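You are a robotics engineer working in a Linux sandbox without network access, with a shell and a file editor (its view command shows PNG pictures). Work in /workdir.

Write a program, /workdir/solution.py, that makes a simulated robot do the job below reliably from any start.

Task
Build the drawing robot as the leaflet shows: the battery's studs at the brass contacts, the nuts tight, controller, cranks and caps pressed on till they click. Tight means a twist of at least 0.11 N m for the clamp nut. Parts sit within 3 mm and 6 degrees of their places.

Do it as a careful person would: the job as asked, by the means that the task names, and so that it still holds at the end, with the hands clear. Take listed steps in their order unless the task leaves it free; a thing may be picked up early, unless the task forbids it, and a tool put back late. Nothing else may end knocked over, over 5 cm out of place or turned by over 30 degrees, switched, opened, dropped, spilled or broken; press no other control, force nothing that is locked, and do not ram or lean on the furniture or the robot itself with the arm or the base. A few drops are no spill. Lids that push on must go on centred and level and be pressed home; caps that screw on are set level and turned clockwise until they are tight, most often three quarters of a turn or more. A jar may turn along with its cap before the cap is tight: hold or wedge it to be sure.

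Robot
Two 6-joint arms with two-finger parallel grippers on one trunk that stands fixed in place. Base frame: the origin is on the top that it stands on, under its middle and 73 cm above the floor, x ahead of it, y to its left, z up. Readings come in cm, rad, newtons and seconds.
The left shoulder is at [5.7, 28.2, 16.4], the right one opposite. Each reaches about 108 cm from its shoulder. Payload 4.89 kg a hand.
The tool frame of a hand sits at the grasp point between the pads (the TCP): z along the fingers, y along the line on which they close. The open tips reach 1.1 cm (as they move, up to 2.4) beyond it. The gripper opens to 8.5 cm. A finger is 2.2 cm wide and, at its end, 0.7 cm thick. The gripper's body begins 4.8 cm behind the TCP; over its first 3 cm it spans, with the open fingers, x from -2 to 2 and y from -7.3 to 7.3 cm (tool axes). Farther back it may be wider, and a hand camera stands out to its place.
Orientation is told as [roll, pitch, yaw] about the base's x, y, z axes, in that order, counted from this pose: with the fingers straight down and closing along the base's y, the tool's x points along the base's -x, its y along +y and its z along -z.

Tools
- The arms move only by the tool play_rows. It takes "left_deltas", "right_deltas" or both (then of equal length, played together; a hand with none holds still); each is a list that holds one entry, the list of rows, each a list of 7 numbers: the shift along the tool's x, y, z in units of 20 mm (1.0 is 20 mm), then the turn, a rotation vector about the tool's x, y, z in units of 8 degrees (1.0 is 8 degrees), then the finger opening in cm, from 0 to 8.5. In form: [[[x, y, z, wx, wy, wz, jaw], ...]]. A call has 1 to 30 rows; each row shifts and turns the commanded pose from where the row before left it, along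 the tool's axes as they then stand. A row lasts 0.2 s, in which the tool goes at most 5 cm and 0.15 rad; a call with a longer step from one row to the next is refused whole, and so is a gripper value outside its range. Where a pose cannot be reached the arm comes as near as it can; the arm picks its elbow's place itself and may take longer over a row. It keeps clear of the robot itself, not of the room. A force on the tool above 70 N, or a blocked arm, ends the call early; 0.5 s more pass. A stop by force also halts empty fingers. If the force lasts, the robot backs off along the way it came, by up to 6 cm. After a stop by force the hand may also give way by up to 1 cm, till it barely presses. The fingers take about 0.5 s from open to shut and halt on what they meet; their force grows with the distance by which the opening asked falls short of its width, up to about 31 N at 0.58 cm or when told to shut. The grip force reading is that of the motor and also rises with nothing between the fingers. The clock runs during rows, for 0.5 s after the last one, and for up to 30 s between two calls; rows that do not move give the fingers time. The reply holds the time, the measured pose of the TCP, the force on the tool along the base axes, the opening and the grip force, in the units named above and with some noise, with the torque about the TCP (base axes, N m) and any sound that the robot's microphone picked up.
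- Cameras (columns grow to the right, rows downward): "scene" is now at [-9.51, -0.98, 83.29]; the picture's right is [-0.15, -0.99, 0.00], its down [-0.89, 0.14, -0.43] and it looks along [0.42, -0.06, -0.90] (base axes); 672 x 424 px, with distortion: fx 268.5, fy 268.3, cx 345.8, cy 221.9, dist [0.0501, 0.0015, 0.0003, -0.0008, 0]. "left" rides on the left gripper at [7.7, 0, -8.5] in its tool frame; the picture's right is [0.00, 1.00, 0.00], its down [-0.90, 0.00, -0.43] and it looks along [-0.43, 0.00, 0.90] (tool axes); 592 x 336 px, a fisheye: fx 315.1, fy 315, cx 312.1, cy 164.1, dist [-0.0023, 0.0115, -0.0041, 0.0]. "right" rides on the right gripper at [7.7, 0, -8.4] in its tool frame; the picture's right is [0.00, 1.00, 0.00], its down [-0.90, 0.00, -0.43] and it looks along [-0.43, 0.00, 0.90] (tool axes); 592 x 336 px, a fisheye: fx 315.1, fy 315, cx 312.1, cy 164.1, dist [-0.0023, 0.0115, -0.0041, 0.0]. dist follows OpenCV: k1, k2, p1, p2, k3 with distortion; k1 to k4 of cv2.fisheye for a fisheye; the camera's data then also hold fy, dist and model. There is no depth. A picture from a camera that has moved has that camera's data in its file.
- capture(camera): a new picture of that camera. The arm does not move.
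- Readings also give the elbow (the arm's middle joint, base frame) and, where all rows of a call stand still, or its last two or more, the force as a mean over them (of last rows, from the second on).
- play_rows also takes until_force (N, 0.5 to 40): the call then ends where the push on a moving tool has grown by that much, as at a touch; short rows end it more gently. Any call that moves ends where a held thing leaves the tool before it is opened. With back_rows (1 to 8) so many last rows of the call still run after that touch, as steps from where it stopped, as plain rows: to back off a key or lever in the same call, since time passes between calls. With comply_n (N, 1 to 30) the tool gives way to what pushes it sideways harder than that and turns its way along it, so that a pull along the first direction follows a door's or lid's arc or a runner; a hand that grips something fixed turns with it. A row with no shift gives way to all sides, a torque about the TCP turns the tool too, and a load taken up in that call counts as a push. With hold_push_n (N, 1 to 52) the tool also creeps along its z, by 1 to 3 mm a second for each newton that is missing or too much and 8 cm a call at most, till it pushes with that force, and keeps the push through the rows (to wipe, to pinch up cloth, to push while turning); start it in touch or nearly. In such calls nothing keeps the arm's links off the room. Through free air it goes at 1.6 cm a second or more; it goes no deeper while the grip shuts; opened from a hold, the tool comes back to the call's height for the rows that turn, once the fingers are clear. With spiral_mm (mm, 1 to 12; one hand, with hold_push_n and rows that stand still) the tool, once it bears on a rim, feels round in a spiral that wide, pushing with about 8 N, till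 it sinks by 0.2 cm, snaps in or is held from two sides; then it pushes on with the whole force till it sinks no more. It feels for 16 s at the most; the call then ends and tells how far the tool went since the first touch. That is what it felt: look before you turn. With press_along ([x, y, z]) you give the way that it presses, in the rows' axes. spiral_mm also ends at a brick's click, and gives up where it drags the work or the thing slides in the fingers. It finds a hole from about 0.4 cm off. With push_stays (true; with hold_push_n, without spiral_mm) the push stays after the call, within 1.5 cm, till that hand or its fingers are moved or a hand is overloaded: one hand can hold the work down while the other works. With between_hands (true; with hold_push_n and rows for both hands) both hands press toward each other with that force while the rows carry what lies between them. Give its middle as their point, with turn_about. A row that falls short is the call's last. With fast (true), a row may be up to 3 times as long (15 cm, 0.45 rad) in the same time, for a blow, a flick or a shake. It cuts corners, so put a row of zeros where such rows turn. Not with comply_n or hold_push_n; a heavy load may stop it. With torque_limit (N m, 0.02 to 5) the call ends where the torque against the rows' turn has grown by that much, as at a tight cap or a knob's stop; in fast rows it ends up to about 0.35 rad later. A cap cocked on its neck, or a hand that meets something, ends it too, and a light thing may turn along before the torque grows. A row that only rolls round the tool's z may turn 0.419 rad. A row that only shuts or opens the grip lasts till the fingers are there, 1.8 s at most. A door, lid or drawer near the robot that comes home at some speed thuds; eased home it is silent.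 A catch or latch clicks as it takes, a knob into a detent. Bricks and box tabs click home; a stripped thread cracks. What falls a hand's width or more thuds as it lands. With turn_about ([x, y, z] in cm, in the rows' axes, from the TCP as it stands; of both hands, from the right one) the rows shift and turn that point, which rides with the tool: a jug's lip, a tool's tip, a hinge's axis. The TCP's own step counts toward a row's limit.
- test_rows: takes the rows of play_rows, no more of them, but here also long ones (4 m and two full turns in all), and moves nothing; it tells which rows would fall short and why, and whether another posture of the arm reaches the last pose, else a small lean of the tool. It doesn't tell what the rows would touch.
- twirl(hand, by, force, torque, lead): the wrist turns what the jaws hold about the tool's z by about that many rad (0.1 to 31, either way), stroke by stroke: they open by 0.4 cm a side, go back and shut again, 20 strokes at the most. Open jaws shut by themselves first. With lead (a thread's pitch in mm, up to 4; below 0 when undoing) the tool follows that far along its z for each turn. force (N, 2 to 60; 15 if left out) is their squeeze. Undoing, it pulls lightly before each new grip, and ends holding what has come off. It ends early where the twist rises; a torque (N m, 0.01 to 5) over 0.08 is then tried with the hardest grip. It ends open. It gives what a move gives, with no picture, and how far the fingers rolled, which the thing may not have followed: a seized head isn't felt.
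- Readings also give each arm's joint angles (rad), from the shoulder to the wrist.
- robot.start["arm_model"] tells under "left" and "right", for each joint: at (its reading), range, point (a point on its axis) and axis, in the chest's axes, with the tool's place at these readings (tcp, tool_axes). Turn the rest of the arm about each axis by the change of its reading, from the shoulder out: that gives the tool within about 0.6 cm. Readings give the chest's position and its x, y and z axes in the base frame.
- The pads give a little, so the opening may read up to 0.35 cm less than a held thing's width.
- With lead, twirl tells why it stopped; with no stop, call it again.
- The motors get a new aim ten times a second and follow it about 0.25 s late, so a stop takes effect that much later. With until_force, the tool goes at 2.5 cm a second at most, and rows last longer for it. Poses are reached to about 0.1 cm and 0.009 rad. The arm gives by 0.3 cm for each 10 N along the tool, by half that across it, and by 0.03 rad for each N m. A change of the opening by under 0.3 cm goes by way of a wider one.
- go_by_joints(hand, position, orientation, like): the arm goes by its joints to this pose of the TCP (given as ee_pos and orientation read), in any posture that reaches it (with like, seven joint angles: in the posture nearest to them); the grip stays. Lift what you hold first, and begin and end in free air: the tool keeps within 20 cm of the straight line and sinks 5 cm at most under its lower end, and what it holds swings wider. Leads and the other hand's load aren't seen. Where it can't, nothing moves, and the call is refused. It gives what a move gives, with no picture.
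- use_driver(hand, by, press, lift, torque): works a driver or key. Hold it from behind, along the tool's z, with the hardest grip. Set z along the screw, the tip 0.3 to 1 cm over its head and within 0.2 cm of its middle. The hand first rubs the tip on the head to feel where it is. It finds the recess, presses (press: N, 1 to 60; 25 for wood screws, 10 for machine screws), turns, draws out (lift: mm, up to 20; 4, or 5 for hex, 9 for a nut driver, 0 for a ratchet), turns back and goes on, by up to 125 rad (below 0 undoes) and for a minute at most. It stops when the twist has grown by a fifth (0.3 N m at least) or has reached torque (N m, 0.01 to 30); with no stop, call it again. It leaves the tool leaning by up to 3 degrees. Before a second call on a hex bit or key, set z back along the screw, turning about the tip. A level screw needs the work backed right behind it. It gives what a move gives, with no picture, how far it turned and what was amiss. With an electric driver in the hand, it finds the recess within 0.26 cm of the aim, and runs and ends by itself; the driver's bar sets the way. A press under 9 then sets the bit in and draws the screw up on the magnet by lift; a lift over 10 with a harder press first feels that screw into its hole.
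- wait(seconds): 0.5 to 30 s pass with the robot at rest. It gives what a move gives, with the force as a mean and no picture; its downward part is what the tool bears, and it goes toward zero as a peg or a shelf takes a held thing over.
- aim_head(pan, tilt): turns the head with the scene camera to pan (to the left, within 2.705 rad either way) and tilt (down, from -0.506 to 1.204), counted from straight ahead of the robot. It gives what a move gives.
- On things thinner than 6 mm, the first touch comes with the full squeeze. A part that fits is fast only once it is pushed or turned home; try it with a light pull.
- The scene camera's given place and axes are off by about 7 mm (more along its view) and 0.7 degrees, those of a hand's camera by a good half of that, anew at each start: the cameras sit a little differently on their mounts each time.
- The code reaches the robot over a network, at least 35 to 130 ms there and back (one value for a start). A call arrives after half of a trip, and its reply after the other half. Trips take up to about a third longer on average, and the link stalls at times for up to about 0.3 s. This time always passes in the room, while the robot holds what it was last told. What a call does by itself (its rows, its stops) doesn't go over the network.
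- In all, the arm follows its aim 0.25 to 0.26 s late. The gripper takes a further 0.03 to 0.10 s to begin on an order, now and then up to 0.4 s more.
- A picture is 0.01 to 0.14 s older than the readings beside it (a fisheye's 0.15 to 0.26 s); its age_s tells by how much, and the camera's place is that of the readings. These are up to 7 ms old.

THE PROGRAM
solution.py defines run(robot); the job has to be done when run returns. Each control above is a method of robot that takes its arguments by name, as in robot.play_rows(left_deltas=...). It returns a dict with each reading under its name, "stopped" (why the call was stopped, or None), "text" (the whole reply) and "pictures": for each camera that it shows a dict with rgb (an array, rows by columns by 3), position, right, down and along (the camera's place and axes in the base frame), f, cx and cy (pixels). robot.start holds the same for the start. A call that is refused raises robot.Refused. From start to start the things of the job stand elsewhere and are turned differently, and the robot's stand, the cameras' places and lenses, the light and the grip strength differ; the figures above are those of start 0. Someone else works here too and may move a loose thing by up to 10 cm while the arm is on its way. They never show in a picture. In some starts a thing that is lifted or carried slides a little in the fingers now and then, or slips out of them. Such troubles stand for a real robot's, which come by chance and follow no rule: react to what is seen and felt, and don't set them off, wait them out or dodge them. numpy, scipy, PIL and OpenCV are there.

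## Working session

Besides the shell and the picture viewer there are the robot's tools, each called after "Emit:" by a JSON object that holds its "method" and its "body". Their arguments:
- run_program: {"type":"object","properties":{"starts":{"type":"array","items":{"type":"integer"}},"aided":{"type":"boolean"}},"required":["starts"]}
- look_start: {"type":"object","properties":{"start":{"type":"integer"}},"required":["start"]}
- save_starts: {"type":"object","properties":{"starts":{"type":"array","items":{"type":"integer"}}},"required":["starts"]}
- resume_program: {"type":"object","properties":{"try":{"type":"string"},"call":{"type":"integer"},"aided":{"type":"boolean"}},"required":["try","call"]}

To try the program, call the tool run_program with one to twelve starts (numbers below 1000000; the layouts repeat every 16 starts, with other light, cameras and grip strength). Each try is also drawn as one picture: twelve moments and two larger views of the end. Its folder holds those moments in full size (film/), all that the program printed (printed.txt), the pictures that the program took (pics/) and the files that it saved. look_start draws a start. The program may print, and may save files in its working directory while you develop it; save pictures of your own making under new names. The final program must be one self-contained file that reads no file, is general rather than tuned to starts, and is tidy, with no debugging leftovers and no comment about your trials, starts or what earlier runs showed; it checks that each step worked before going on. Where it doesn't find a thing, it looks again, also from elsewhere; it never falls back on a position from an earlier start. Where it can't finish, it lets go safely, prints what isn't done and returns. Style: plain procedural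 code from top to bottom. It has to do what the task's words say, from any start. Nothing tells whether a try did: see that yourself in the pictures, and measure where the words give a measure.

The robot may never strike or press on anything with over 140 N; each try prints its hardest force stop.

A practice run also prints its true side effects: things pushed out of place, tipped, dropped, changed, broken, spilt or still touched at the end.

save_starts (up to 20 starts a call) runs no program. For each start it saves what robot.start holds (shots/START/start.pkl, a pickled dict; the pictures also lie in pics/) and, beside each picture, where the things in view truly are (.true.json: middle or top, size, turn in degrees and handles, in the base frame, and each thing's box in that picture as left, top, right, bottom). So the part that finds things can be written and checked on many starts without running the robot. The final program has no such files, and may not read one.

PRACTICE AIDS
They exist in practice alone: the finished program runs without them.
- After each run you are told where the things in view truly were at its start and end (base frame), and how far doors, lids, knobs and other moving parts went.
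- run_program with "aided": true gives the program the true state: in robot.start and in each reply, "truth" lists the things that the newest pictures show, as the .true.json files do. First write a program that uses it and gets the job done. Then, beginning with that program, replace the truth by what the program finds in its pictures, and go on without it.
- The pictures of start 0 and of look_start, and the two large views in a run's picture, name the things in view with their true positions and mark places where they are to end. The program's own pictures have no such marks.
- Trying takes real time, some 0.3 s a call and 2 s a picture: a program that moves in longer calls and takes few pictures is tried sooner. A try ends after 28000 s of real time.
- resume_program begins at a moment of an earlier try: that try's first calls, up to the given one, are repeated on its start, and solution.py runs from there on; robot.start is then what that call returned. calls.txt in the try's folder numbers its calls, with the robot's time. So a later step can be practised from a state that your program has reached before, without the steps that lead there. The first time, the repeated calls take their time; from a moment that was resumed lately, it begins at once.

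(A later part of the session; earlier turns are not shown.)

```bash
cd /workdir && sed -n 1,420p solution.py
```

```text
"""Builds the drawing robot from its kit with one arm, guided by the hand camera and by touch.

Lengths are in cm and poses are 4x4 matrices in the robot's base frame. A step that cannot be
finished raises RuntimeError, which run() turns into a safe stop and a report.
"""
from itertools import islice, product, takewhile
from types import SimpleNamespace

import cv2
import numpy as np
from numpy.linalg import inv, norm
from scipy.optimize import minimize
from scipy.spatial.transform import Rotation

S = SimpleNamespace()  # the robot, its latest readings and what is known about the kit


# ---------------------------------------------------------------- geometry

UP = np.array([0.0, 0.0, 1.0])
DOWN = np.diag([-1.0, 1.0, -1.0])


def rx(a):
    return np.array([[1, 0, 0], [0, np.cos(a), -np.sin(a)], [0, np.sin(a), np.cos(a)]])


def ry(a):
    return np.array([[np.cos(a), 0, np.sin(a)], [0, 1, 0], [-np.sin(a), 0, np.cos(a)]])


def rz(a):
    return np.array([[np.cos(a), -np.sin(a), 0], [np.sin(a), np.cos(a), 0], [0, 0, 1]])


def wrap(a):
    return (a + np.pi) % (2 * np.pi) - np.pi


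def pose(R=np.eye(3), p=(0, 0, 0)):
    M = np.eye(4)
    M[:3, :3], M[:3, 3] = R, p
    return M


def flat(x, y, z, yaw=0.0):
    """An upright pose."""
    return pose(rz(yaw), (x, y, z))


def small_move(v):
    return pose(Rotation.from_rotvec(v[3:]).as_matrix(), v[:3])


def shifted(M, d):
    return pose(M[:3, :3], M[:3, 3] + d)


def apply(M, X):
    return np.asarray(X, float) @ M[:3, :3].T + M[:3, 3]


def rotvec(R):
    return Rotation.from_matrix(R).as_rotvec()


def yaw_of(M):
    return np.arctan2(M[1, 0], M[0, 0])


def gap(A, B):
    """The level distance between two poses."""
    return norm(A[:2, 3] - B[:2, 3])


# ---------------------------------------------------------------- the kit's shapes

# OTHER is any colour not named here. Borders with METAL or FINGER are too unsteady to measure by.
OTHER, MAT, WOOD, BLACK, BLUE, ORANGE, RED, YELLOW, PURPLE, GREEN, WHITE, METAL, FINGER, BRIGHT = range(14)
HUES = {  # hue, its tolerance, least and most saturation
    MAT: (140, 30, 0.13, 0.41), WOOD: (36, 22, 0.2, 0.5), BLUE: (222, 22, 0.35, 2), ORANGE: (28, 12, 0.47, 2),
    RED: (1, 14, 0.42, 2), YELLOW: (54, 14, 0.42, 2), PURPLE: (270, 26, 0.22, 2), GREEN: (132, 22, 0.43, 2),
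}
MAT_RGB = np.array([0.425, 0.55, 0.467])
MAT_MIDDLE = np.array([0, -1.55])  # from the middle of the base
MAT_HALF = np.array([37.7, 16.05])
MAT_TOP = 0.9
PLATE_TOP = 1.78
CRANK = 5.55
LINK = 11.5


def box(colour, x, y, z0, z1, a, b, hole=(0, 0)):
    """A solid: colour, whether round, middle, bottom, top, half widths, and half widths of its hole."""
    return [colour, 0, x, y, z0, z1, a, b, *hole]


def rod(colour, x, y, z0, z1, r, hole=0):
    return [colour, 1, x, y, z0, z1, r, r, hole, hole]


def servo_shape(c):
    return [box(c, 0, 0, 0.6, 3.56, 0.96, 1.97), box(BLACK, 0, 0, 0, 0.6, 0.96, 1.97),
            box(c, 0, 0, 2.76, 2.93, 0.94, 2.64), rod(c, 0, -1, 3.56, 3.95, 0.85),
            box(METAL, 0, 0, 0.7, 2.3, 0.97, 1.4), rod(METAL, 0, -1, 3.95, 4.8, 0.33)]


def crank_shape(c, pin):
    return [box(c, 0, 0, 0, 1, 0.85, 0.85), box(c, 2.75, 0, 0.05, 0.94, 2.75, 0.675),
            rod(c, 5.5, 0, 0.05, 0.94, 0.88), rod(METAL, CRANK, 0, 0.94, pin, 0.26)]


def link_shape(c):
    return [rod(c, 0, 0, 0, 0.99, 0.9, 0.32), rod(c, LINK, 0, 0, 0.99, 1.35, 0.85),
            box(c, 5.5, 0, 0.06, 0.88, 4.9, 0.585)]


def cap_shape(c):
    return [rod(c, 0, 0, 0, 1.11, 0.795), rod(c, 0, 0, 1.11, 1.3, 0.5)]


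def finger_reach(opening):
    """How far the finger tips reach beyond the tool's point."""
    return 2.42 - 5.7 * (1 - np.sqrt(1 - ((opening / 2 - 0.6) / 5.7) ** 2))


def gripper_shape(opening):
    y, tip = opening / 2, finger_reach(opening)
    return ([box(FINGER, 0, s * (y + 0.45), tip - 4.2, tip + 0.1, 1.25, 0.55) for s in (-1, 1)]
            + [box(FINGER, 0, s * (y + 1.1), -8, tip - 2.6, 1.4, 1.15) for s in (-1, 1)]
            + [box(FINGER, 0, s * (y / 2 + 3), -8, tip - 4.6, 2, 2.4) for s in (-1, 1)]
            + [box(FINGER, 0, 0, -8, -4.6, 2.2, 4)])


NUT = [rod(RED, 0, 0, 0.3, 1.4, 1.09), rod(RED, 0, 0, 0, 0.3, 0.8)]

# Each thing is a list of solids; the first one has its main colour. The base's origin is on top of its plate.
SHAPES = {
    'base': [box(WOOD, 0, 0, MAT_TOP - PLATE_TOP, 0, 9.44, 9.44),
             box(BLACK, 0, -5.59, 0, 0.42, 3.03, 3.03, (2.75, 2.75)),
             box(BLACK, 6.6, -5.19, 0, 0.72, 1.64, 2.78, (1.355, 2.505)),
             box(BLACK, -6.6, -5.19, 0, 0.58, 0.5, 1.3),
             box(BLUE, -3, 6.01, 0, 1.2, 1.345, 2.345, (1.06, 2.06)),
             box(ORANGE, 3, 6.01, 0, 1.2, 1.345, 2.345, (1.06, 2.06)),
             box(METAL, 6.6, -2.65, 0, 1.45, 1.1, 0.15)]
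            + [rod(METAL, x, 7.25, *size) for x in (-6.1, 6.1) for size in ((0, 3.55, 0.66), (3.55, 5.32, 0.26))]
            + [box(METAL, x, y, -0.88, -0.05, 1.4, 1.4) for x in (-9, 9) for y in (-9, 9)],
    'mat': [box(MAT, *MAT_MIDDLE, -MAT_TOP, 0, *MAT_HALF), box(OTHER, 0, -2.5, -6, -MAT_TOP, 50, 19.5)],  # on its table
    'tile': [box(WHITE, 0, 0, 0, 1.18, 2.65, 2.65)],
    'battery': [box(GREEN, 0, -0.17, 0, 1.6, 1.25, 2.2), box(METAL, 0, 2.23, 0.45, 1.25, 1.0, 0.2)],
    'controller': [box(PURPLE, 0, 0, 1.1, 1.17, 1.3, 2.3), box(BLACK, 0, 0, 0, 1.1, 1.3, 2.3),
                   box(METAL, 0, 0.4, 1.17, 1.4, 0.6, 0.6), box(METAL, 0, -1.8, 1.17, 1.7, 0.55, 0.45)],
    'orange servo': servo_shape(ORANGE), 'blue servo': servo_shape(BLUE),
    'bar': [box(BLACK, 0, 0, 0, 0.99, 7.1, 0.885)],
    'first nut': NUT, 'second nut': NUT,
    'orange crank': crank_shape(ORANGE, 3.9), 'blue crank': crank_shape(BLUE, 2.9),
    'spacer': [rod(YELLOW, 0, 0, 0, 1, 0.9, 0.32)],
    'carriage': [rod(WHITE, 0, 0, 0, 0.42, 1.69, 0.53), rod(WHITE, 0, 0, 0.42, 3.8, 1.25, 0.53),
                 rod(WHITE, 0, 0, 3.8, 5.72, 0.8, 0.53), rod(WHITE, 0, 0, 5.72, 5.97, 0.68, 0.53)],
    'blue link': link_shape(BLUE), 'orange link': link_shape(ORANGE),
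    'pen': [rod(PURPLE, 0, 0, 1, 8.6, 0.5), rod(WHITE, 0, 0, 8.6, 9.4, 0.5), rod(METAL, 0, 0, 0, 1, 0.3)],
    'pen stand': [rod(OTHER, 0, 0, 0, 3, 1.3, 0.55)],
    'orange cap': cap_shape(ORANGE), 'blue cap': cap_shape(BLUE),
}

# The parts in the leaflet's order. grip: the point between the finger tips; across: the turns of the tool that close
# it on flat sides; alike: how many turns leave the part the same (0 for a round one); marked: where the feature that
# tells its ends apart sits.
PARTS = {name: SimpleNamespace(grip=np.array(grip, float), width=width, across=np.radians(across), alike=alike,
                               marked=marked)
         for name, grip, width, across, alike, marked in (
             ('tile', (0, 0, 0.55), 5.4, (0, 90, 180, 270), 4, None),
             ('battery', (0, -0.17, 0.9), 2.6, (90, 270), 1, 'side'),
             ('controller', (0, 0, 0.2), 2.6, (90, 270), 1, 'top'),
             ('orange servo', (0, -0.3, 1.9), 2.0, (90, 270), 1, 'top'),
             ('blue servo', (0, -0.3, 1.9), 2.0, (90, 270), 1, 'top'),
             ('bar', (0, 0, 0.15), 1.8, (0, 180), 2, None),
             ('first nut', (0, 0, 0.35), 2.3, (), 0, 'below'),
             ('second nut', (0, 0, 0.35), 2.3, (), 0, 'below'),
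             ('orange crank', (2.15, 0, 0.15), 1.4, (0, 180), 1, 'side'),
             ('blue crank', (2.15, 0, 0.15), 1.4, (0, 180), 1, 'side'),
             ('spacer', (0, 0, 0.2), 1.8, (), 0, None),
             ('carriage', (0, 0, 1.8), 2.5, (), 0, None),
             ('blue link', (6.2, 0, 0.12), 1.2, (0, 180), 1, None),
             ('orange link', (6.2, 0, 0.12), 1.2, (0, 180), 1, None),
             ('pen', (0, 0, 6.4), 1.0, (), 0, None),
             ('orange cap', (0, 0, 0.33), 1.6, (), 0, 'below'),
             ('blue cap', (0, 0, 0.33), 1.6, (), 0, 'below'))}
REVERSIBLE = ('tile', 'battery', 'bar', 'spacer', 'blue link', 'orange link')  # the same either way up


def shape_of(name, M):
    """A thing's solids at pose M: a pen that stands upright on the mat is in its stand."""
    in_stand = name == 'pen' and M[2, 2] > 0.95 and M[2, 3] < MAT_TOP + 0.5
    return SHAPES[name] + SHAPES['pen stand'] * bool(in_stand)


def corners(solids):
    return np.array([(x + i * a, y + j * b, z) for _, _, x, y, z0, z1, a, b, _, _ in solids
                     for i in (-1, 1) for j in (-1, 1) for z in (z0, z1)])


def middle_of(name):
    body = corners([solid for solid in SHAPES[name] if solid[0] != METAL])
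    return (body.min(0) + body.max(0)) / 2


def end_for_end(name, M):
    """A part's pose after half a turn about its middle."""
    middle = pose(p=middle_of(name) * [1, 1, 0])
    return M @ middle @ flat(0, 0, 0, np.pi) @ inv(middle)


def surface(name):
    """Points all over a part."""
    t, points = np.radians(np.arange(0, 360, 9)), []
    for _, is_round, x, y, z0, z1, a, b, _, _ in SHAPES[name]:
        ring = np.c_[np.cos(t), np.sin(t)]
        ring = ring if is_round else ring / np.abs(ring).max(1, keepdims=True)
        heights = np.linspace(z0, z1, int((z1 - z0) / 0.6) + 2)
        points += [np.c_[ring * (a, b) + (x, y), np.full(len(t), z)] for z in heights]
    return np.vstack(points)


def distance_to(solids, M, points, downward=True):
    """How far each point is from a thing. With downward, the space under an upright thing is part of it."""
    X, s = apply(inv(M), points)[:, None], np.array(solids, float)
    out = np.abs(X[..., :2] - s[:, 2:4])
    aside = np.where(s[:, 1] > 0, norm(out, axis=2) - s[:, 6], norm(np.maximum(out - s[:, 6:8], 0), axis=2))
    above = X[..., 2] - s[:, 5] if downward and M[2, 2] > 0.9 else np.maximum(X[..., 2] - s[:, 5], s[:, 4] - X[..., 2])
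    return np.where(aside > 0, np.hypot(aside, np.maximum(above, 0)), above).min(1)


def over_ground(points):
    """The least height of the points over the mat or the table beside it."""
    return distance_to(SHAPES['mat'], S.world['mat'], points).min()


# ---------------------------------------------------------------- pictures

def ramp(x):
    return np.clip(0.5 + x, 0, 1)


def colour_maps(rgb):
    """How well each pixel matches each colour, after balancing the picture on the green mat."""
    img = cv2.GaussianBlur(rgb, (0, 0), 0.7)
    h, s, v = cv2.split(cv2.cvtColor(img, cv2.COLOR_RGB2HSV))
    on_mat = (h > 82) & (h < 175) & (s > 0.13) & (s < 0.34) & (v > 0.22)
    gain = MAT_RGB / np.median(img[on_mat], axis=0) if on_mat.mean() > 0.005 else np.ones(3)
    balanced = np.minimum(img * gain / gain.min(), 1).astype(np.float32)
    h, s, v = cv2.split(cv2.cvtColor(balanced, cv2.COLOR_RGB2HSV))
    green, v = balanced[..., 1], v * gain.min()
    s = s / (1.24 - 0.6 * green)  # in bright light all colours pale, and the warm ones turn yellow
    maps = np.zeros((BRIGHT + 1,) + h.shape, np.float32)
    maps[BRIGHT] = img[..., 1]
    lit = ramp((v - 0.11) / 0.06)
    for c, (hue, spread, least, most) in HUES.items():
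        off = np.abs((h - hue - (c in (WOOD, ORANGE, YELLOW)) * (62 - hue) * green ** 4 + 180) % 360 - 180)
        maps[c] = ramp((spread - off) / 8) * ramp((s - least) / 0.08) * ramp((most - s) / 0.08) * lit
    dull = np.maximum(1 - lit, ramp((0.4 - s) / 0.2))
    maps[BLACK] = ramp((0.36 - v) / 0.16) * dull * (1 - maps[MAT] * ramp((v - 0.18) / 0.1))
    maps[WHITE] = ramp((0.21 - s) / 0.08) * ramp((v - 0.2) / 0.16) * (1 - maps[MAT])
    return (maps * 255).astype(np.uint8)


def make_view(picture, tool=None, opening=0.0):
    """A picture with its camera's data, and for a hand camera the tool's pose and opening."""
    u, _, vt = np.linalg.svd(np.array([picture['right'], picture['down'], picture['along']], float).T)
    rgb = picture['rgb'].astype(np.float32) / 255
    K = np.array([[picture['f'], 0, picture['cx']], [0, picture['fy'], picture['cy']], [0, 0, 1]])
    return SimpleNamespace(told=pose(u @ vt, picture['position']), K=K, dist=np.array(picture['dist'], float),
                           fisheye=picture['model'] == 'fisheye', maps=colour_maps(rgb),
                           light=cv2.GaussianBlur(rgb ** 2.2, (0, 0), 0.7), tool=tool, opening=opening)


def camera(view):
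    return view.told if view.tool is None else view.told @ S.mount


def pixels(view, c):
    """Points in the camera's frame to pixels."""
    d, r = view.dist, np.maximum(np.hypot(c[..., 0], c[..., 1]), 1e-9)
    if view.fisheye:
        t = np.arctan2(r, c[..., 2])
        s = t * np.polyval([*d[::-1], 1], t * t) / r
        x, y = c[..., 0] * s, c[..., 1] * s
    else:
        z = np.maximum(c[..., 2], 1e-3)
        x, y, r2 = c[..., 0] / z, c[..., 1] / z, (r / z) ** 2
        k = np.polyval([d[4], d[1], d[0], 1], r2)
        x, y = x * k + 2 * d[2] * x * y + d[3] * (r2 + 2 * x * x), y * k + d[2] * (r2 + 2 * y * y) + 2 * d[3] * x * y
    return np.stack([view.K[0, 0] * x + view.K[0, 2], view.K[1, 1] * y + view.K[1, 2]], -1)


def sight(view, uv):
    """Pixels of a hand camera to directions in its frame."""
    n = cv2.fisheye.undistortPoints(np.asarray(uv, float).reshape(-1, 1, 2), view.K, view.dist).reshape(-1, 2)
    d = np.c_[n, np.ones(len(n))]
    return d / norm(d, axis=1, keepdims=True)


def slab(o, d, low, high):
    """Where rays enter and leave the space between two planes."""
    a, b = (low - o) / d, (high - o) / d
    return np.minimum(a, b), np.maximum(a, b)


def span(o, d, is_round, a, b):
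    """Where rays enter and leave an endless upright rod or box."""
    if is_round:
        square = d[0] ** 2 + d[1] ** 2
        mid = -(o[0] * d[0] + o[1] * d[1]) / square
        rest = mid ** 2 - (o[0] ** 2 + o[1] ** 2 - a * a) / square
        half = np.where(rest > 0, np.sqrt(np.abs(rest)), -1e3)
        return mid - half, mid + half
    (x0, x1), (y0, y1) = slab(o[0], d[0], -a, a), slab(o[1], d[1], -b, b)
    return np.maximum(x0, y0), np.minimum(x1, y1)


def cast(things, rays):
    """Depth, colour and index of the first thing on each ray; things are (solids, pose seen from the eye)."""
    depth, colour, index = np.full(len(rays), 1e3), np.zeros(len(rays), int), np.full(len(rays), -1)
    for i, (solids, M) in enumerate(things):
        eye, d = -M[:3, :3].T @ M[:3, 3], (rays @ M[:3, :3]).T + 1e-9
        for c, is_round, x, y, z0, z1, a, b, hole_a, hole_b in solids:
            o = eye - [x, y, 0]
            (t0, t1), (u0, u1) = span(o, d, is_round, a, b), slab(o[2], d[2], z0, z1)
            t0, t1 = np.maximum(t0, u0), np.minimum(t1, u1)
            if hole_a:
                h0, h1 = span(o, d, is_round, hole_a, hole_b)
                t0 = np.where((h0 < t0) & (t0 < h1), h1, t0)
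            hit = (t0 < t1) & (t0 > 0) & (t0 < depth)
            depth[hit], colour[hit], index[hit] = t0[hit], c, i
    return depth, colour, index


def surroundings(view, but):
    """All known things but one, and last the fingers, seen from the camera."""
    from_base = inv(camera(view))
    known = list(S.world.items()) + ([(S.held, view.tool @ S.grip)] if S.held else [])
    things = [(shape_of(name, M), from_base @ M) for name, M in known if name != but]
    return things + [(gripper_shape(view.opening), from_base @ view.tool)]


# ---------------------------------------------------------------- measuring a thing by its outline

def edge_points(solids, eye, step):
    """Points on the solids' edges and silhouettes, each with the edge's direction."""
    lines = []
    for c, is_round, x, y, z0, z1, *halves in solids:
        for a, b in (halves[:2], halves[2:]):
            if c == METAL or not a:
                continue
            if is_round:
                t = np.linspace(0, 2 * np.pi, int(2 * np.pi * a / step) + 1)
                rim = a * np.c_[np.cos(t), np.sin(t)]
                e = eye[:2] - [x, y]
                t = np.arctan2(e[1], e[0]) + np.array([-1, 1]) * np.arccos(min(1, a / norm(e)))
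                uprights = a * np.c_[np.cos(t), np.sin(t)]
            else:
                uprights = np.array([(a, b), (-a, b), (-a, -b), (a, -b)])
                rim = np.vstack([np.linspace(p, q, int(norm(q - p) / step) + 2)
                                 for p, q in zip(uprights, np.roll(uprights, -1, 0))])
            lines += [np.c_[rim + [x, y], np.full(len(rim), z)] for z in (z0, z1)]
            lines += [np.linspace([*p, z0], [*p, z1], int((z1 - z0) / step) + 2) for p in uprights + [x, y]]
    points, steps = np.vstack([(v[1:] + v[:-1]) / 2 for v in lines]), np.vstack([np.diff(v, axis=0) for v in lines])
    keep = norm(steps, axis=1) > 1e-6
    return points[keep], steps[keep] / norm(steps[keep], axis=1, keepdims=True)


def outline(view, name, M):
    """A thing's visible colour borders: points on it, their normals in the picture and the colours on both sides."""
    solids, M = shape_of(name, M), inv(camera(view)) @ M
    X, along = edge_points(solids, inv(M)[:3, 3], 0.25 if name == 'base' else 0.12)
    c = apply(M, X)
    uv = pixels(view, c)
    t = pixels(view, apply(M, X + 0.02 * along)) - uv
    n = np.c_[-t[:, 1], t[:, 0]] / (norm(t, axis=1, keepdims=True) + 1e-12)
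    ok = (c[:, 2] > 1) & (uv > 4).all(1) & (uv < np.array(view.maps.shape[:0:-1]) - 5).all(1)
    X, c, uv, n = X[ok], c[ok], uv[ok], n[ok]
    if not len(X):
        return X, n, np.zeros((2, 0), int)
    rays = np.vstack([c / norm(c, axis=1, keepdims=True), sight(view, uv - 0.9 * n), sight(view, uv + 0.9 * n)])
    depth, colour, index = (a.reshape(3, -1) for a in cast([(solids, M)] + surroundings(view, name), rays))
    border = (colour[1] != colour[2]) & (colour[1:] < METAL).all(0) & (index[1:] == 0).any(0)
    ok = border & (depth[0] > norm(c, axis=1) - 0.06)
    return X[ok], n[ok], colour[1:, ok]


def nearest_borders(view, uv, n, sides, reach):
    """For each outline pixel the best matching colour change along its normal, and how good a match it is."""
    s = np.arange(-reach - 4.5, reach + 4.51, 0.5)
    grid = (uv[:, None] + s[None, :, None] * n[:, None]).astype(np.float32)
    light = cv2.remap(view.light, grid[..., 0], grid[..., 1], cv2.INTER_CUBIC, borderMode=cv2.BORDER_REPLICATE)
    change = norm(light[:, 2:] - light[:, :-2], axis=2)[:, 7:-7] / (2.2 * (light.mean((1, 2))[:, None] + 0.01) ** 0.55)
    col, row = np.clip(np.rint(grid).astype(int), 0, np.array(view.maps.shape[:0:-1]) - 1).transpose(2, 0, 1)
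    side = (view.maps[sides[0, :, None], row, col].astype(np.float32) - view.maps[sides[1, :, None], row, col]) / 255
    flips = np.array([side[:, j:len(s) - 16 + j] - side[:, 16 - j:len(s) - j] for j in range(7)])
    flips = np.clip(flips / np.where((sides == OTHER).any(0), 0.8, 1.1)[:, None], 0, 1)
    match, s = flips.max(0) * np.minimum(change / 0.04, 1), s[8:-8]
    peak = (change[:, 1:-1] >= change[:, :-2]) & (change[:, 1:-1] > change[:, 2:])
    score = (match * (0.3 + flips.mean(0)) * change ** 0.3 * np.exp(-0.5 * (s / reach) ** 2))[:, 1:-1] * peak
    i, j = np.arange(len(uv)), score.argmax(1) + 1
    a, b, c = change[i, j - 1], change[i, j], change[i, j + 1]
    offset = s[j] + 0.25 * np.clip((a - c) / np.minimum(a - 2 * b + c, -1e-9), -1, 1)
    return uv + offset[:, None] * n, match[i, j] * (score.max(1) > 0)


def fit(views, name, guess, doubt, reaches=(9, 5, 3, 2), mount_doubt=(0,) * 6):
    """Moves a guessed pose until the thing's outline lies on the pictures' colour borders.

    doubt is how far the guess may be off along and about the thing's own axes; with mount_doubt the camera's
    seat on the hand is fitted too. Returns the pose and the share of the outline that was found.
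    """
    doubt, x, mount = np.r_[doubt, mount_doubt], np.zeros(12), S.mount
    free, share = np.flatnonzero(doubt), 0.0
    zoom = np.clip(18 / norm(camera(views[0])[:3, 3] - guess[:3, 3]), 1, 1.7)

    def misses(x):
```

```bash
cd /workdir && sed -n 420,860p solution.py
```

```text
    def misses(x):
        M, seat = guess @ small_move(x[:6]), mount @ small_move(x[6:])
        return np.concatenate([((pixels(v, apply(inv(v.told @ seat) @ M, X)) - uv) * n).sum(1)
                               for v, X, n, uv, _ in seen])

    for reach in np.rint(np.multiply(reaches, zoom)):
        seen, M = [], guess @ small_move(x[:6])
        for view in views:
            X, n, sides = outline(view, name, M)
            if len(X) >= 12:
                uv = pixels(view, apply(inv(camera(view)) @ M, X))
                seen.append((view, X, n, *nearest_borders(view, uv, n, sides, reach)))
        if not seen:
            return guess, 0.0
        weight, miss = np.concatenate([entry[-1] for entry in seen]), misses(x)
        J = np.array([(misses(x + 1e-4 * np.eye(12)[k]) - miss) / 1e-4 for k in free]).T
        step, left = np.zeros(len(free)), miss
        for width in reach * np.array([1, 0.7, 0.5, 0.4, 0.4]):
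            w = 0.5 * weight / (1 + (left / width) ** 2) ** 2
            step = -np.linalg.solve(J.T @ (J * w[:, None]) + np.diag(doubt[free] ** -2.0),
                                    J.T @ (w * miss) + x[free] / doubt[free] ** 2)
            left = miss + J @ step
        x[free] += step
        S.mount = mount @ small_move(x[6:])
        share = np.mean((weight > 0.25) & (np.abs(left) < 1.3 * zoom))
    return guess @ small_move(x[:6]), share


# ---------------------------------------------------------------- finding a thing in a picture

def plane_grid(low, high, cell, z):
    x, y = np.meshgrid(np.arange(low[0], high[0], cell), np.arange(low[1], high[1], cell))
    return np.stack([x, y, np.full_like(x, z)], -1)


def from_above(view, points, colour):
    """A colour map laid out on a grid of points."""
    uv = pixels(view, apply(inv(camera(view)), points)).astype(np.float32)
    return cv2.remap(view.maps[colour], uv[..., 0], uv[..., 1], cv2.INTER_LINEAR).astype(np.float32) / 255


def match_colours(view, draw, centre, radius, yaws, cell, z):
    """Slides a drawing over the picture as seen from above and returns the best score and pose.

    draw(M) gives a grid of points and, for each colour, the weights that a thing at pose M would have on it.
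    """
    best = (-1.0, None)
    for yaw in yaws:
        M = flat(*centre, z, yaw)
        grid, weights = draw(M)
        pad = int(radius / cell)
        wide = plane_grid(grid[0, 0] - pad * cell, grid[-1, -1] + (pad + 0.5) * cell, cell, z)
        score = sum(cv2.matchTemplate(from_above(view, wide, c), w.astype(np.float32), cv2.TM_CCORR)
                    for c, w in weights.items())
        row, col = np.unravel_index(score.argmax(), score.shape)
        if score[row, col] > best[0]:
            best = (score[row, col], shifted(M, [(col - pad) * cell, (row - pad) * cell, 0]))
    return best


def contrast(inside, outside):
    return inside / max(inside.sum(), 1) - outside / max(outside.sum(), 1)


def find_base(view, centre, radius):
    """The base: a square in the middle of the mat, whose dark frames tell which way round it lies."""
    eye = camera(view)[:3, 3]

    def draw_mat(M):
        grid = plane_grid(M[:2, 3] - 20, M[:2, 3] + 20, 0.6, PLATE_TOP)
        out = np.abs(apply(inv(M), grid)[..., :2]).max(2) - 9.5
        return grid, {MAT: contrast((out > 0) & (out < 4), out < 0)}

    def draw_frames(M):
        grid = plane_grid(M[:2, 3] - 13, M[:2, 3] + 13, 0.2, PLATE_TOP)
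        shown = cast([(SHAPES['base'], shifted(M, -eye))], grid.reshape(-1, 3) - eye)[1].reshape(grid.shape[:2])
        return grid, {BRIGHT: contrast(shown == WOOD, np.isin(shown, (BLACK, BLUE, ORANGE)))}

    score, M = match_colours(view, draw_mat, centre, radius, np.radians(np.arange(0, 90, 3)), 0.6, PLATE_TOP)
    if score < 0.4:
        return None
    yaws = yaw_of(M) + np.radians(np.add.outer([0, 90, 180, 270], [-4, -2, 0, 2, 4]).ravel())
    score, M = match_colours(view, draw_frames, M[:2, 3], 1.6, yaws, 0.2, PLATE_TOP)
    return M if score > 0.1 else None


def marking_seen(view, name, M):
    """How clearly the thing that tells a part's ends apart shows where this pose puts it."""
    solids, from_part = SHAPES[name], inv(camera(view)) @ M
    _, _, x, y, z0, z1, a, b, _, _ = solids[-1]
    if PARTS[name].marked == 'top':
        patch = plane_grid((-0.7, y - 0.6), (0.71, min(y + 0.7, -0.2)), 0.07, solids[0][5])
        uv = pixels(view, apply(from_part, patch.clip(-1.9 if y > -1.5 else -2.1)))
        shade = np.sqrt(np.abs(cv2.remap(view.light, *uv.astype(np.float32).transpose(2, 0, 1), cv2.INTER_LINEAR)))
        return 10 * norm(np.gradient(shade, axis=(0, 1)), axis=0).mean() / (shade.mean() + 0.02)
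    spread = np.linspace(-0.7, 0.7, 7)
    mark = np.array([list(product(x + a * spread, y + b * spread, np.linspace(z0 + 0.1, z1 - 0.1, 7)))])
    _, shown, index = cast([(solids, from_part)] + surroundings(view, name), apply(from_part, mark[0]))
    usual = np.maximum(from_above(view, apply(M, mark), solids[0][0]), from_above(view, apply(M, mark), MAT))[0]
    return np.mean((shown == METAL) * (index == 0) * (0.72 - usual))


def hollow_seen(view, name, M):
    """For a nut or cap: above 0 where the end in sight is as this pose has it, hollow below and plain on top."""
    colour, _, _, _, _, top, r, *_ = SHAPES[name][0]
    eye = apply(inv(M), camera(view)[:3, 3]) - middle_of(name)
    rings = apply(M, [[(k * r * np.cos(a), k * r * np.sin(a), top * (eye[2] > 0)) for a in range(12)]
                      for k in (0.2, 0.65)])
    inner, outer = (from_above(view, rings, colour) * from_above(view, rings, BRIGHT)).mean(1)
    return -eye[2] / norm(eye) * (np.clip(1 - inner / (outer + 0.01), 0, 0.5) - 0.2)


def in_full_view(view, name, M):
    c = apply(inv(camera(view)) @ M, edge_points(SHAPES[name], UP + 30, 0.5)[0])
    uv = pixels(view, c)
    hidden = cast(surroundings(view, name)[-1:], c)[2] >= 0
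    return (uv > 2).all() and (uv < np.array(view.maps.shape[:0:-1]) - 3).all() and hidden.mean() < 0.15


def taken(name, M):
    """Whether another known thing fills this spot."""
    inside = apply(M, [(0, 0, 0.3), middle_of(name)])
    return any(distance_to(SHAPES[other], P, inside).min() < 0.1 for other, P in S.world.items() if other != name)


def find_part(view, name):
    """Every place in the picture where a part of this colour and shape stands upright, best first."""
    solids, part, eye, cell = SHAPES[name], PARTS[name], camera(view)[:3, 3], 0.2
    colour, body, middle, z = solids[0][0], corners(solids), middle_of(name), MAT_TOP
    centred = pose(p=-middle * [1, 1, 0])

    def draw(M):
        ends = apply(M @ centred, body)
        ends = eye + (ends - eye) * ((eye[2] - z) / np.maximum(eye[2] - ends[:, 2:], 0.3 * (eye[2] - z)))
        grid = plane_grid(ends.min(0) - 0.7, ends.max(0) + 0.7, cell, z)
        things = [(shape_of(name, M), shifted(M @ centred, -eye))]
        _, shown, index = (a.reshape(grid.shape[:2]) for a in cast(things, grid.reshape(-1, 3) - eye))
        rim = cv2.dilate((index >= 0).astype(np.uint8), np.ones((5, 5))) > (index >= 0)
        return grid, {colour: contrast(shown == colour, rim)}

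    area = apply(S.world['mat'], plane_grid(MAT_MIDDLE - MAT_HALF - 8, MAT_MIDDLE + MAT_HALF + (8, 3), cell, 0))
    blobs = cv2.morphologyEx((from_above(view, area, colour) > 0.5).astype(np.uint8), cv2.MORPH_OPEN, np.ones((2, 2)))
    count, labels, stats, _ = cv2.connectedComponentsWithStats(blobs)
    found = []
    for k in range(1, count):
        spot = area[labels == k]
        centre = eye + (spot.mean(0) - eye) * (1 - middle[2] / (eye[2] - z))
        steep = norm(centre[:2] - eye[:2]) < 1.3 * (eye[2] - z)
        expected = (draw(flat(*centre[:2], z))[1][colour] > 0).sum() if steep else 0
        if not 0.25 * expected < stats[k, cv2.CC_STAT_AREA] < 2.5 * expected:
            continue
        turns = np.radians(np.arange(-180 / part.alike, 180 / part.alike, 7.5) if part.alike else [0])
        score, M = match_colours(view, draw, centre[:2], 3, yaw_of(S.world['mat']) + turns, cell, z)
        if score > 0.3 and in_full_view(view, name, M @ centred) and not taken(name, M @ centred):
            M, share = measure(view, name, M @ centred)
            score += 2 * min(0, hollow_seen(view, name, M)) if part.marked == 'below' else 0.3 * (name == 'pen')
            found.append((score + share, share, M))
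    return [(score, M) for score, share, M in sorted(found, key=lambda f: -f[0]) if share > 0.45]


def measure(view, name, guess):
    """The exact pose of a part that stands upright near a guessed one, and the share of its outline that was found."""
    doubt = (1, 1, 0, 0, 0, 0.2 * (PARTS[name].alike > 0))
    fits = [fit([view], name, guess, doubt)]
    if PARTS[name].marked not in ('top', 'side'):
        return fits[0]
    fits.append(fit([view], name, end_for_end(name, fits[0][0]), doubt, (5, 3, 2)))
    return max(fits, key=lambda f: f[1] * ('crank' in name) + 0.2 * marking_seen(view, name, f[0]))


# ---------------------------------------------------------------- finding a part that has fallen

def strange_pixels(view, name):
    """On a coarse grid of a picture: the rays, the depth of what is known, the colour maps, and how much each ray
    shows a colour of this part that nothing known accounts for."""
    maps = view.maps[:, ::2, ::2] / 255
    rays = sight(view, 2.0 * np.indices(maps.shape[1:])[::-1].reshape(2, -1).T)
    depth, shown, _ = (a.reshape(maps.shape[1:]) for a in cast(surroundings(view, name), rays))
    strange = np.zeros(maps.shape[1:])
    for c in [SHAPES[name][0][0]] + [BLACK] * (name == 'controller'):
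        alike = (METAL,) * (c in (WHITE, BLACK, ORANGE, YELLOW)) + (OTHER,) * (c in (WHITE, BLACK))
        known = np.isin(shown, (c, FINGER) + alike)
        strange = np.maximum(strange, maps[c] * (1 - cv2.dilate(known.astype(np.uint8), np.ones((3, 3)))))
    return rays.reshape(*depth.shape, 3), depth, maps, cv2.morphologyEx(strange, cv2.MORPH_OPEN, np.ones((2, 2)))


def strange_spots(view, name):
    """Where a picture shows an unexplained patch that could be this part, on the mat or on the table beside it."""
    rays, depth, _, strange = strange_pixels(view, name)
    a, b, c = np.sort(np.ptp(corners(SHAPES[name][:1] if 'link' not in name else SHAPES[name]), axis=0))
    height, spots = apply(camera(view), rays * depth[..., None])[..., 2], []
    for beside, most in ((False, np.inf), (True, 2.5 * b * c)):
        shown = (strange > 0.5) & (depth < 100) & ((height < 0.01) == beside)
        count, labels = cv2.connectedComponents(cv2.dilate(shown.astype(np.uint8), np.ones((3, 3))))
        for k in range(1, count):
            patch = shown & (labels == k)
            area = (depth[patch] ** 2).sum() * (2 / view.K[0, 0]) ** 2
            if 0.15 * a * c < area < most:
                spot = apply(camera(view), (rays[patch] * (depth[patch, None] - a / 2)).mean(0))
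                spots.append((abs(np.log(area / (b * c))) + beside, spot))
    return [spot for _, spot in sorted(spots, key=lambda s: s[0])]


def find_fallen(pictures, name, spot):
    """A score up to 1 and the pose of a part that lies anyhow near a spot, from three pictures that show it."""
    solids, part, middle = SHAPES[name], PARTS[name], middle_of(name)
    body = edge_points(solids, UP + 30, 0.5)[0]
    radius = norm(body - middle, axis=1).max() * 1.2 + 1.2
    views, patches, A, b = [], [], np.eye(3) * 0.01, spot * 0.01
    for view in pictures:
        rays, depth, maps, strange = strange_pixels(view, name)
        near = norm(np.cross(rays, apply(inv(camera(view)), spot)), axis=2) < radius
        if strange[near].sum() > 10 and len(views) < 3:
            views.append(view)
            way = camera(view)[:3, :3] @ np.average(rays[near], axis=0, weights=strange[near])
            aside = np.eye(3) - np.outer(way, way) / (way @ way)
            A, b = A + aside, b + aside @ camera(view)[:3, 3]
            maps[METAL] = np.clip(1 - maps[solids[0][0]] - maps[MAT] - 0.7 * maps[WOOD], 0, 1)
            near &= np.indices(near.shape).sum(0) % int(near.sum() / 2000 + 1) == 0
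            patches.append((inv(camera(view)), rays[near], depth[near], maps[:, near], strange[near]))
    if len(patches) < 2:
        return 0.0, None

    def overlap(M):
        both = either = 0
        for from_base, rays, known, maps, strange in patches:
            depth, shown, index = cast([(solids, from_base @ M)], rays)
            on = (index == 0) & (depth < known + 0.3)
            both, either = both + maps[shown[on], np.flatnonzero(on)].sum(), either + on.sum() + strange[~on].sum()
        return both / either / max(1, 0.7 - over_ground(apply(M, body)))

    def improved(M):
        def moved(x):
            return M @ pose(p=middle) @ small_move(np.r_[0.2 * radius * x[:3], 0.4 * x[3:]]) @ pose(p=-middle)
        options = dict(initial_simplex=np.vstack([np.zeros(6), np.eye(6) * 0.7]), maxfev=160)
        return moved(minimize(lambda x: -overlap(moved(x)), np.zeros(6), method='Nelder-Mead', options=options).x)

    def levelled(M):
        """The nearest pose in which the part rests on a face."""
        up = M[2, :3]
        M = M if part.alike else M @ flat(0, 0, 0, np.arctan2(up[1], up[0]))
        up = M[2, :3]
        face = np.sign(up) * (np.abs(up) == np.abs(up).max())
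        return M @ pose(p=middle) @ pose(Rotation.align_vectors([up], [face])[0].as_matrix()) @ pose(p=-middle)

    sides = [np.eye(3), rx(np.pi / 2)] + [rx(np.pi)] * (name not in REVERSIBLE)
    seeds, found = [], []
    for side in sides + [rx(-np.pi / 2), ry(np.pi / 2), ry(-np.pi / 2)] * (part.alike > 0):
        turns = [rz(yaw) @ side for yaw in np.radians(np.arange(0, 360, 10))]
        poses = sorted((pose(R, np.linalg.solve(A, b) - R @ middle) for R in turns), key=overlap, reverse=True)
        seeds += [poses[0], next(M for M in poses if norm(rotvec(M[:3, :3] @ poses[0][:3, :3].T)) > 1.2)]
    turning = 0.3 * np.array([1, 1, part.alike > 0])
    for M in sorted(map(improved, seeds), key=overlap, reverse=True)[:6]:
        free = fit(views, name, M, (1, 1, 1, *turning), (12, 7, 5, 3, 2))
        M = levelled(free[0])
        resting = fit(views, name, M, (1, 1, 1, *turning * np.rint(np.abs(M[2, :3]))), (7, 4, 3, 2))
        for (M, share), bonus in ((free, 0), (resting, 0.04)):
            bonus += 0.2 * sum(hollow_seen(view, name, M) for view in views) if part.marked == 'below' else 0
            bonus -= 0.15 * np.clip(room(apply(M, body), [name]), 0, 0.5)
            found.append(((2 * overlap(M) + share) / 3 + bonus + 0.02 * M[2, 2], M))
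    return max(found, key=lambda f: f[0])

# ---------------------------------------------------------------- the arms

JOINTS = [0, 1, 3, 4, 5, 6]  # the readings hold a seventh joint that does not move
FLANGE = np.array([[-1.0, 0, 0], [0, 0, 1], [0, 1, 0]])
FOLDED = np.array([0.02, -0.68, 2.42, 2.5, 2.7, 0.0])  # the idle arm, with its hand drawn back from the mat
CAMERA = pose(np.array([[0, 1, 0], [-0.9033, 0, -0.429], [-0.429, 0, 0.9033]]).T, (7.7, 0, -8.5))
CARRY = 8.0  # the lowest height at which anything travels over the kit


def mirror(hand):
    """The left arm is the mirror image of the right one."""
    return np.diag([1.0, -1.0 if hand == 'left' else 1.0, 1.0, 1.0])


def arm_at(hand, q):
    """The corners of the arm from its foot to its wrist, and the tool's pose."""
    turret = rz(q[0])
    upper = turret @ ry(q[1])
    fore = upper @ ry(q[2])
    wrist = fore @ ry(-q[3])
    R = wrist @ rx(-q[4]) @ ry(q[5]) @ FLANGE
    side = turret[:, 1]
    links = [13.8 * side, 42.5 * upper[:, 2], -13.1 * side, 39.2 * fore[:, 2], 12.7 * side, 10 * wrist[:, 0]]
    points = np.cumsum([S.foot] + links, axis=0)
    return apply(mirror(hand), points), mirror(hand) @ pose(R, points[-1] + 24.2 * R[:, 2]) @ mirror(hand)


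def joints_for(M, spare=1.0):
    """The working arm's joint angles for a tool pose, elbow up; None where it is out of reach.

    Goals are chosen with reach to spare; the way between them needs none."""
    M = mirror(S.hand) @ M @ mirror(S.hand)
    c = M[:3, 3] - 24.2 * M[:3, 2] - S.foot
    if norm(c[:2]) < 14:
        return None
    q0 = wrap(np.arctan2(c[1], c[0]) - np.arcsin(13.4 / norm(c[:2])))
    c, R = rz(-q0) @ c, rz(-q0) @ M[:3, :3] @ FLANGE.T
    q4, pitch = np.arccos(np.clip(R[1, 1], -1, 1)), np.arctan2(-R[0, 1], -R[2, 1])
    roll = (ry(pitch) @ rx(-q4)).T @ R
    w = c - 10 * ry(pitch)[:, 0]
    bend = (w[0] ** 2 + w[2] ** 2 - 42.5 ** 2 - 39.2 ** 2) / (2 * 42.5 * 39.2)
    if abs(bend) > 1:
        return None
    q2 = np.arccos(bend)
    q1 = wrap(np.arctan2(w[0], w[2]) - np.arctan2(39.2 * np.sin(q2), 42.5 + 39.2 * bend))
    middle = S.limits[3].mean()
    q = np.array([q0, q1, q2, middle + wrap(q1 + q2 - pitch - middle), q4, np.arctan2(roll[0, 2], roll[0, 0])])
    low = np.maximum(S.limits[:, 0], (-9, -9, 0.12 + 0.14 * spare, -9, 0.35, -9))
    high = np.minimum(S.limits[:, 1], (9, 9, 2.8, 9, 2.75, 9))
    return q if (np.minimum(q - low, high - q) > 0.02 + 0.04 * spare).all() else None


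def arm_balls(hand, q):
    """Balls (x, y, z, radius) around an arm: 11 for its foot and upper arm first, 13 for its wrist and hand last."""
    (foot, shoulder, elbow, bend, wrist0, wrist1, wrist2), M = arm_at(hand, q)
    side, out, z = (shoulder - foot) / 13.8, (wrist2 - wrist1) / 10, M[:3, 2]
    eye = apply(M, (7.7, 0, -9.5))
    runs = [(foot, shoulder + 2 * side, 6.2, 3), (shoulder, elbow, 5.2, 8), (elbow + 2 * side, bend, 6, 3),
            (bend, wrist0, 4.2, 9), (wrist0 - side, wrist1, 4.3, 3), (wrist1 - out, wrist2, 4.3, 3),
            (wrist2 - 2 * z, wrist2 + 15 * z, 4.3, 5), (eye, eye, 3, 1),
            (apply(M, (0, -5, -4)), apply(M, (0, 5, -4)), 2.5, 3), (M[:3, 3], M[:3, 3], 3, 1)]
    return np.vstack([np.c_[np.linspace(a, b, n), np.full(n, r)] for a, b, r, n in runs])


def apart(A, B):
    """The least distance between two sets of balls."""
    return (norm(A[:, None, :3] - B[:, :3], axis=2) - A[:, None, 3] - B[:, 3]).min()


def reachable(M, spare=1.0):
    """Joint angles for a pose that keep the arm off the robot and the leaflet and shelf behind the mat, or None."""
    q = joints_for(M, spare)
    if q is None:
        return None
    balls = arm_balls(S.hand, q)
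    _, back, height = apply(inv(S.world['mat']), balls[:, :3]).T
    shelf = (np.minimum(16 + 0.5 * height, 38) - back - balls[:, 3]).min()
    space = min(shelf + 0.5, apart(balls, S.rest_of_robot) - 2, apart(balls[:11], balls[-13:]) - 0.5)
    return q if space > 0.5 * spare else None


def hand_points(opening):
    """Points on the underside of the fingers, the gripper and its camera."""
    y, tip = opening / 2, finger_reach(opening)
    section = [(1.1, y, tip), (1.1, y + 0.7, tip), (1.1, y + 1.0, tip - 1.5), (1.2, y + 1.4, tip - 3),
               (1.8, y + 2.6, tip - 4.6), (2, y / 2 + 5.2, -4.8), (2, 2, -4.8), (4, 3, -7.8)]
    return np.array([(i * x, j * y, z) for x, y, z in section for i in (-1, -0.5, 0, 0.5, 1) for j in (-1, 1)]
                    + [(x, y, -6) for x in (5.5, 7.7, 9.9) for y in (-2.4, 0, 2.4)])


def room(points, but=(), downward=True):
    """The least distance from the points to the known things on the mat."""
    return min(distance_to(shape_of(name, M), M, points, downward).min()
               for name, M in S.world.items() if name not in but)


def wrist_clear(M):
    """Whether the arm reaches a pose with its wrist well away from the things on the mat."""
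    q = reachable(M)
    return q is not None and room(arm_balls(S.hand, q)[-17:-5, :3]) > 5


def moving_points(opening):
    """Points on the hand and on what it holds, in the tool's frame."""
    held = [apply(S.grip, edge_points(SHAPES[S.held], UP + 30, 1.0)[0])] if S.held else []
    return np.vstack([hand_points(opening)] + held)


# ---------------------------------------------------------------- moving

def reading(key, hand=None):
    return S.reply[f'{hand or S.hand}_{key}']


def tool(hand=None):
    return pose(Rotation.from_euler('xyz', reading('orientation', hand)).as_matrix() @ DOWN, reading('ee_pos', hand))


def joints(hand=None):
    return np.array(reading('joint angles', hand))[JOINTS]


def rows_to(poses, hand=None):
    """The rows that take the working hand, or the named one with its fingers open, through these poses."""
    rows, now, jaw = [], tool(hand), S.jaw if hand is None else 8.5
    for M in poses:
        step = inv(now) @ M
        rows.append([float(v) for v in (*step[:3, 3] / 2, *rotvec(step[:3, :3]) / np.radians(8), jaw)])
        now = M
    return rows


def play(poses, hand=None, **options):
    """Moves the tool through the poses. Returns whether the robot stopped on the way."""
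    rows = rows_to(poses, hand)
    for first in range(0, len(rows), 30):
        S.reply = S.robot.play_rows(**{f'{hand or S.hand}_deltas': [rows[first:first + 30]]}, **options)
        S.heard += S.reply['text']
        if S.reply['stopped']:
            return True
    return False


def line(A, B, step=4.5, long_way=False):
    """Poses along a straight line, turning about the vertical the short way or the long way round."""
    D = B[:3, :3] @ A[:3, :3].T
    quat = Rotation.from_matrix(D).as_quat()
    twist = wrap(2 * np.arctan2(quat[2], quat[3]))
    swing, shift = rotvec(rz(-twist) @ D), B[:3, 3] - A[:3, 3]
    twist -= np.sign(twist) * 2 * np.pi * long_way
    n = int(max(norm(shift) / step, np.hypot(twist, norm(swing)) / 0.14)) + 1
    return [pose(rz(twist * t) @ Rotation.from_rotvec(swing * t).as_matrix() @ A[:3, :3], A[:3, 3] + shift * t)
            for t in np.arange(1, n + 1) / n]


def set_jaw(opening):
    S.jaw = float(np.clip(opening, 0, 8.5))
    play([tool()])


def raised(M, opening, height=CARRY):
    """The pose straight above M at which the hand and its load are at least this high."""
    return shifted(M, UP * max(0, height - apply(M, moving_points(opening))[:, 2].min()))


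def route(goal, opening):
    """Poses that take the hand up, across and down to a goal in free air, as low as is safe, or None."""
    start, points, step = tool(), moving_points(opening), 2.5 if S.held else 4.5
    over_base = shifted(pose(start[:3, :3], S.world['base'][:3, 3]), 22 * UP)
    for height in np.arange(CARRY, CARRY + 13, 1.5):
        A, B = raised(start, opening, height), raised(goal, opening, height)
        up, down = (line(P, Q, step) if abs(P[2, 3] - Q[2, 3]) > 0.1 else [] for P, Q in ((start, A), (B, goal)))
        for via, long_way in ((None, False), (None, True), (over_base, False), (over_base, True)):
            across = line(A, B, step, long_way) if via is None else line(A, via, step) + line(via, B, step, long_way)
            qs = [joints()] + [reachable(M, 0) for M in up + across + down]
            jump = np.abs(np.diff([q for q in qs if q is not None], axis=0)).max(initial=0)
            if any(q is None for q in qs[2:]) or jump > 0.8:
                continue
            swept = [apply(M, points) for P, Q in zip([A] + across, across) for M in line(P, Q, step=1.0)]
```

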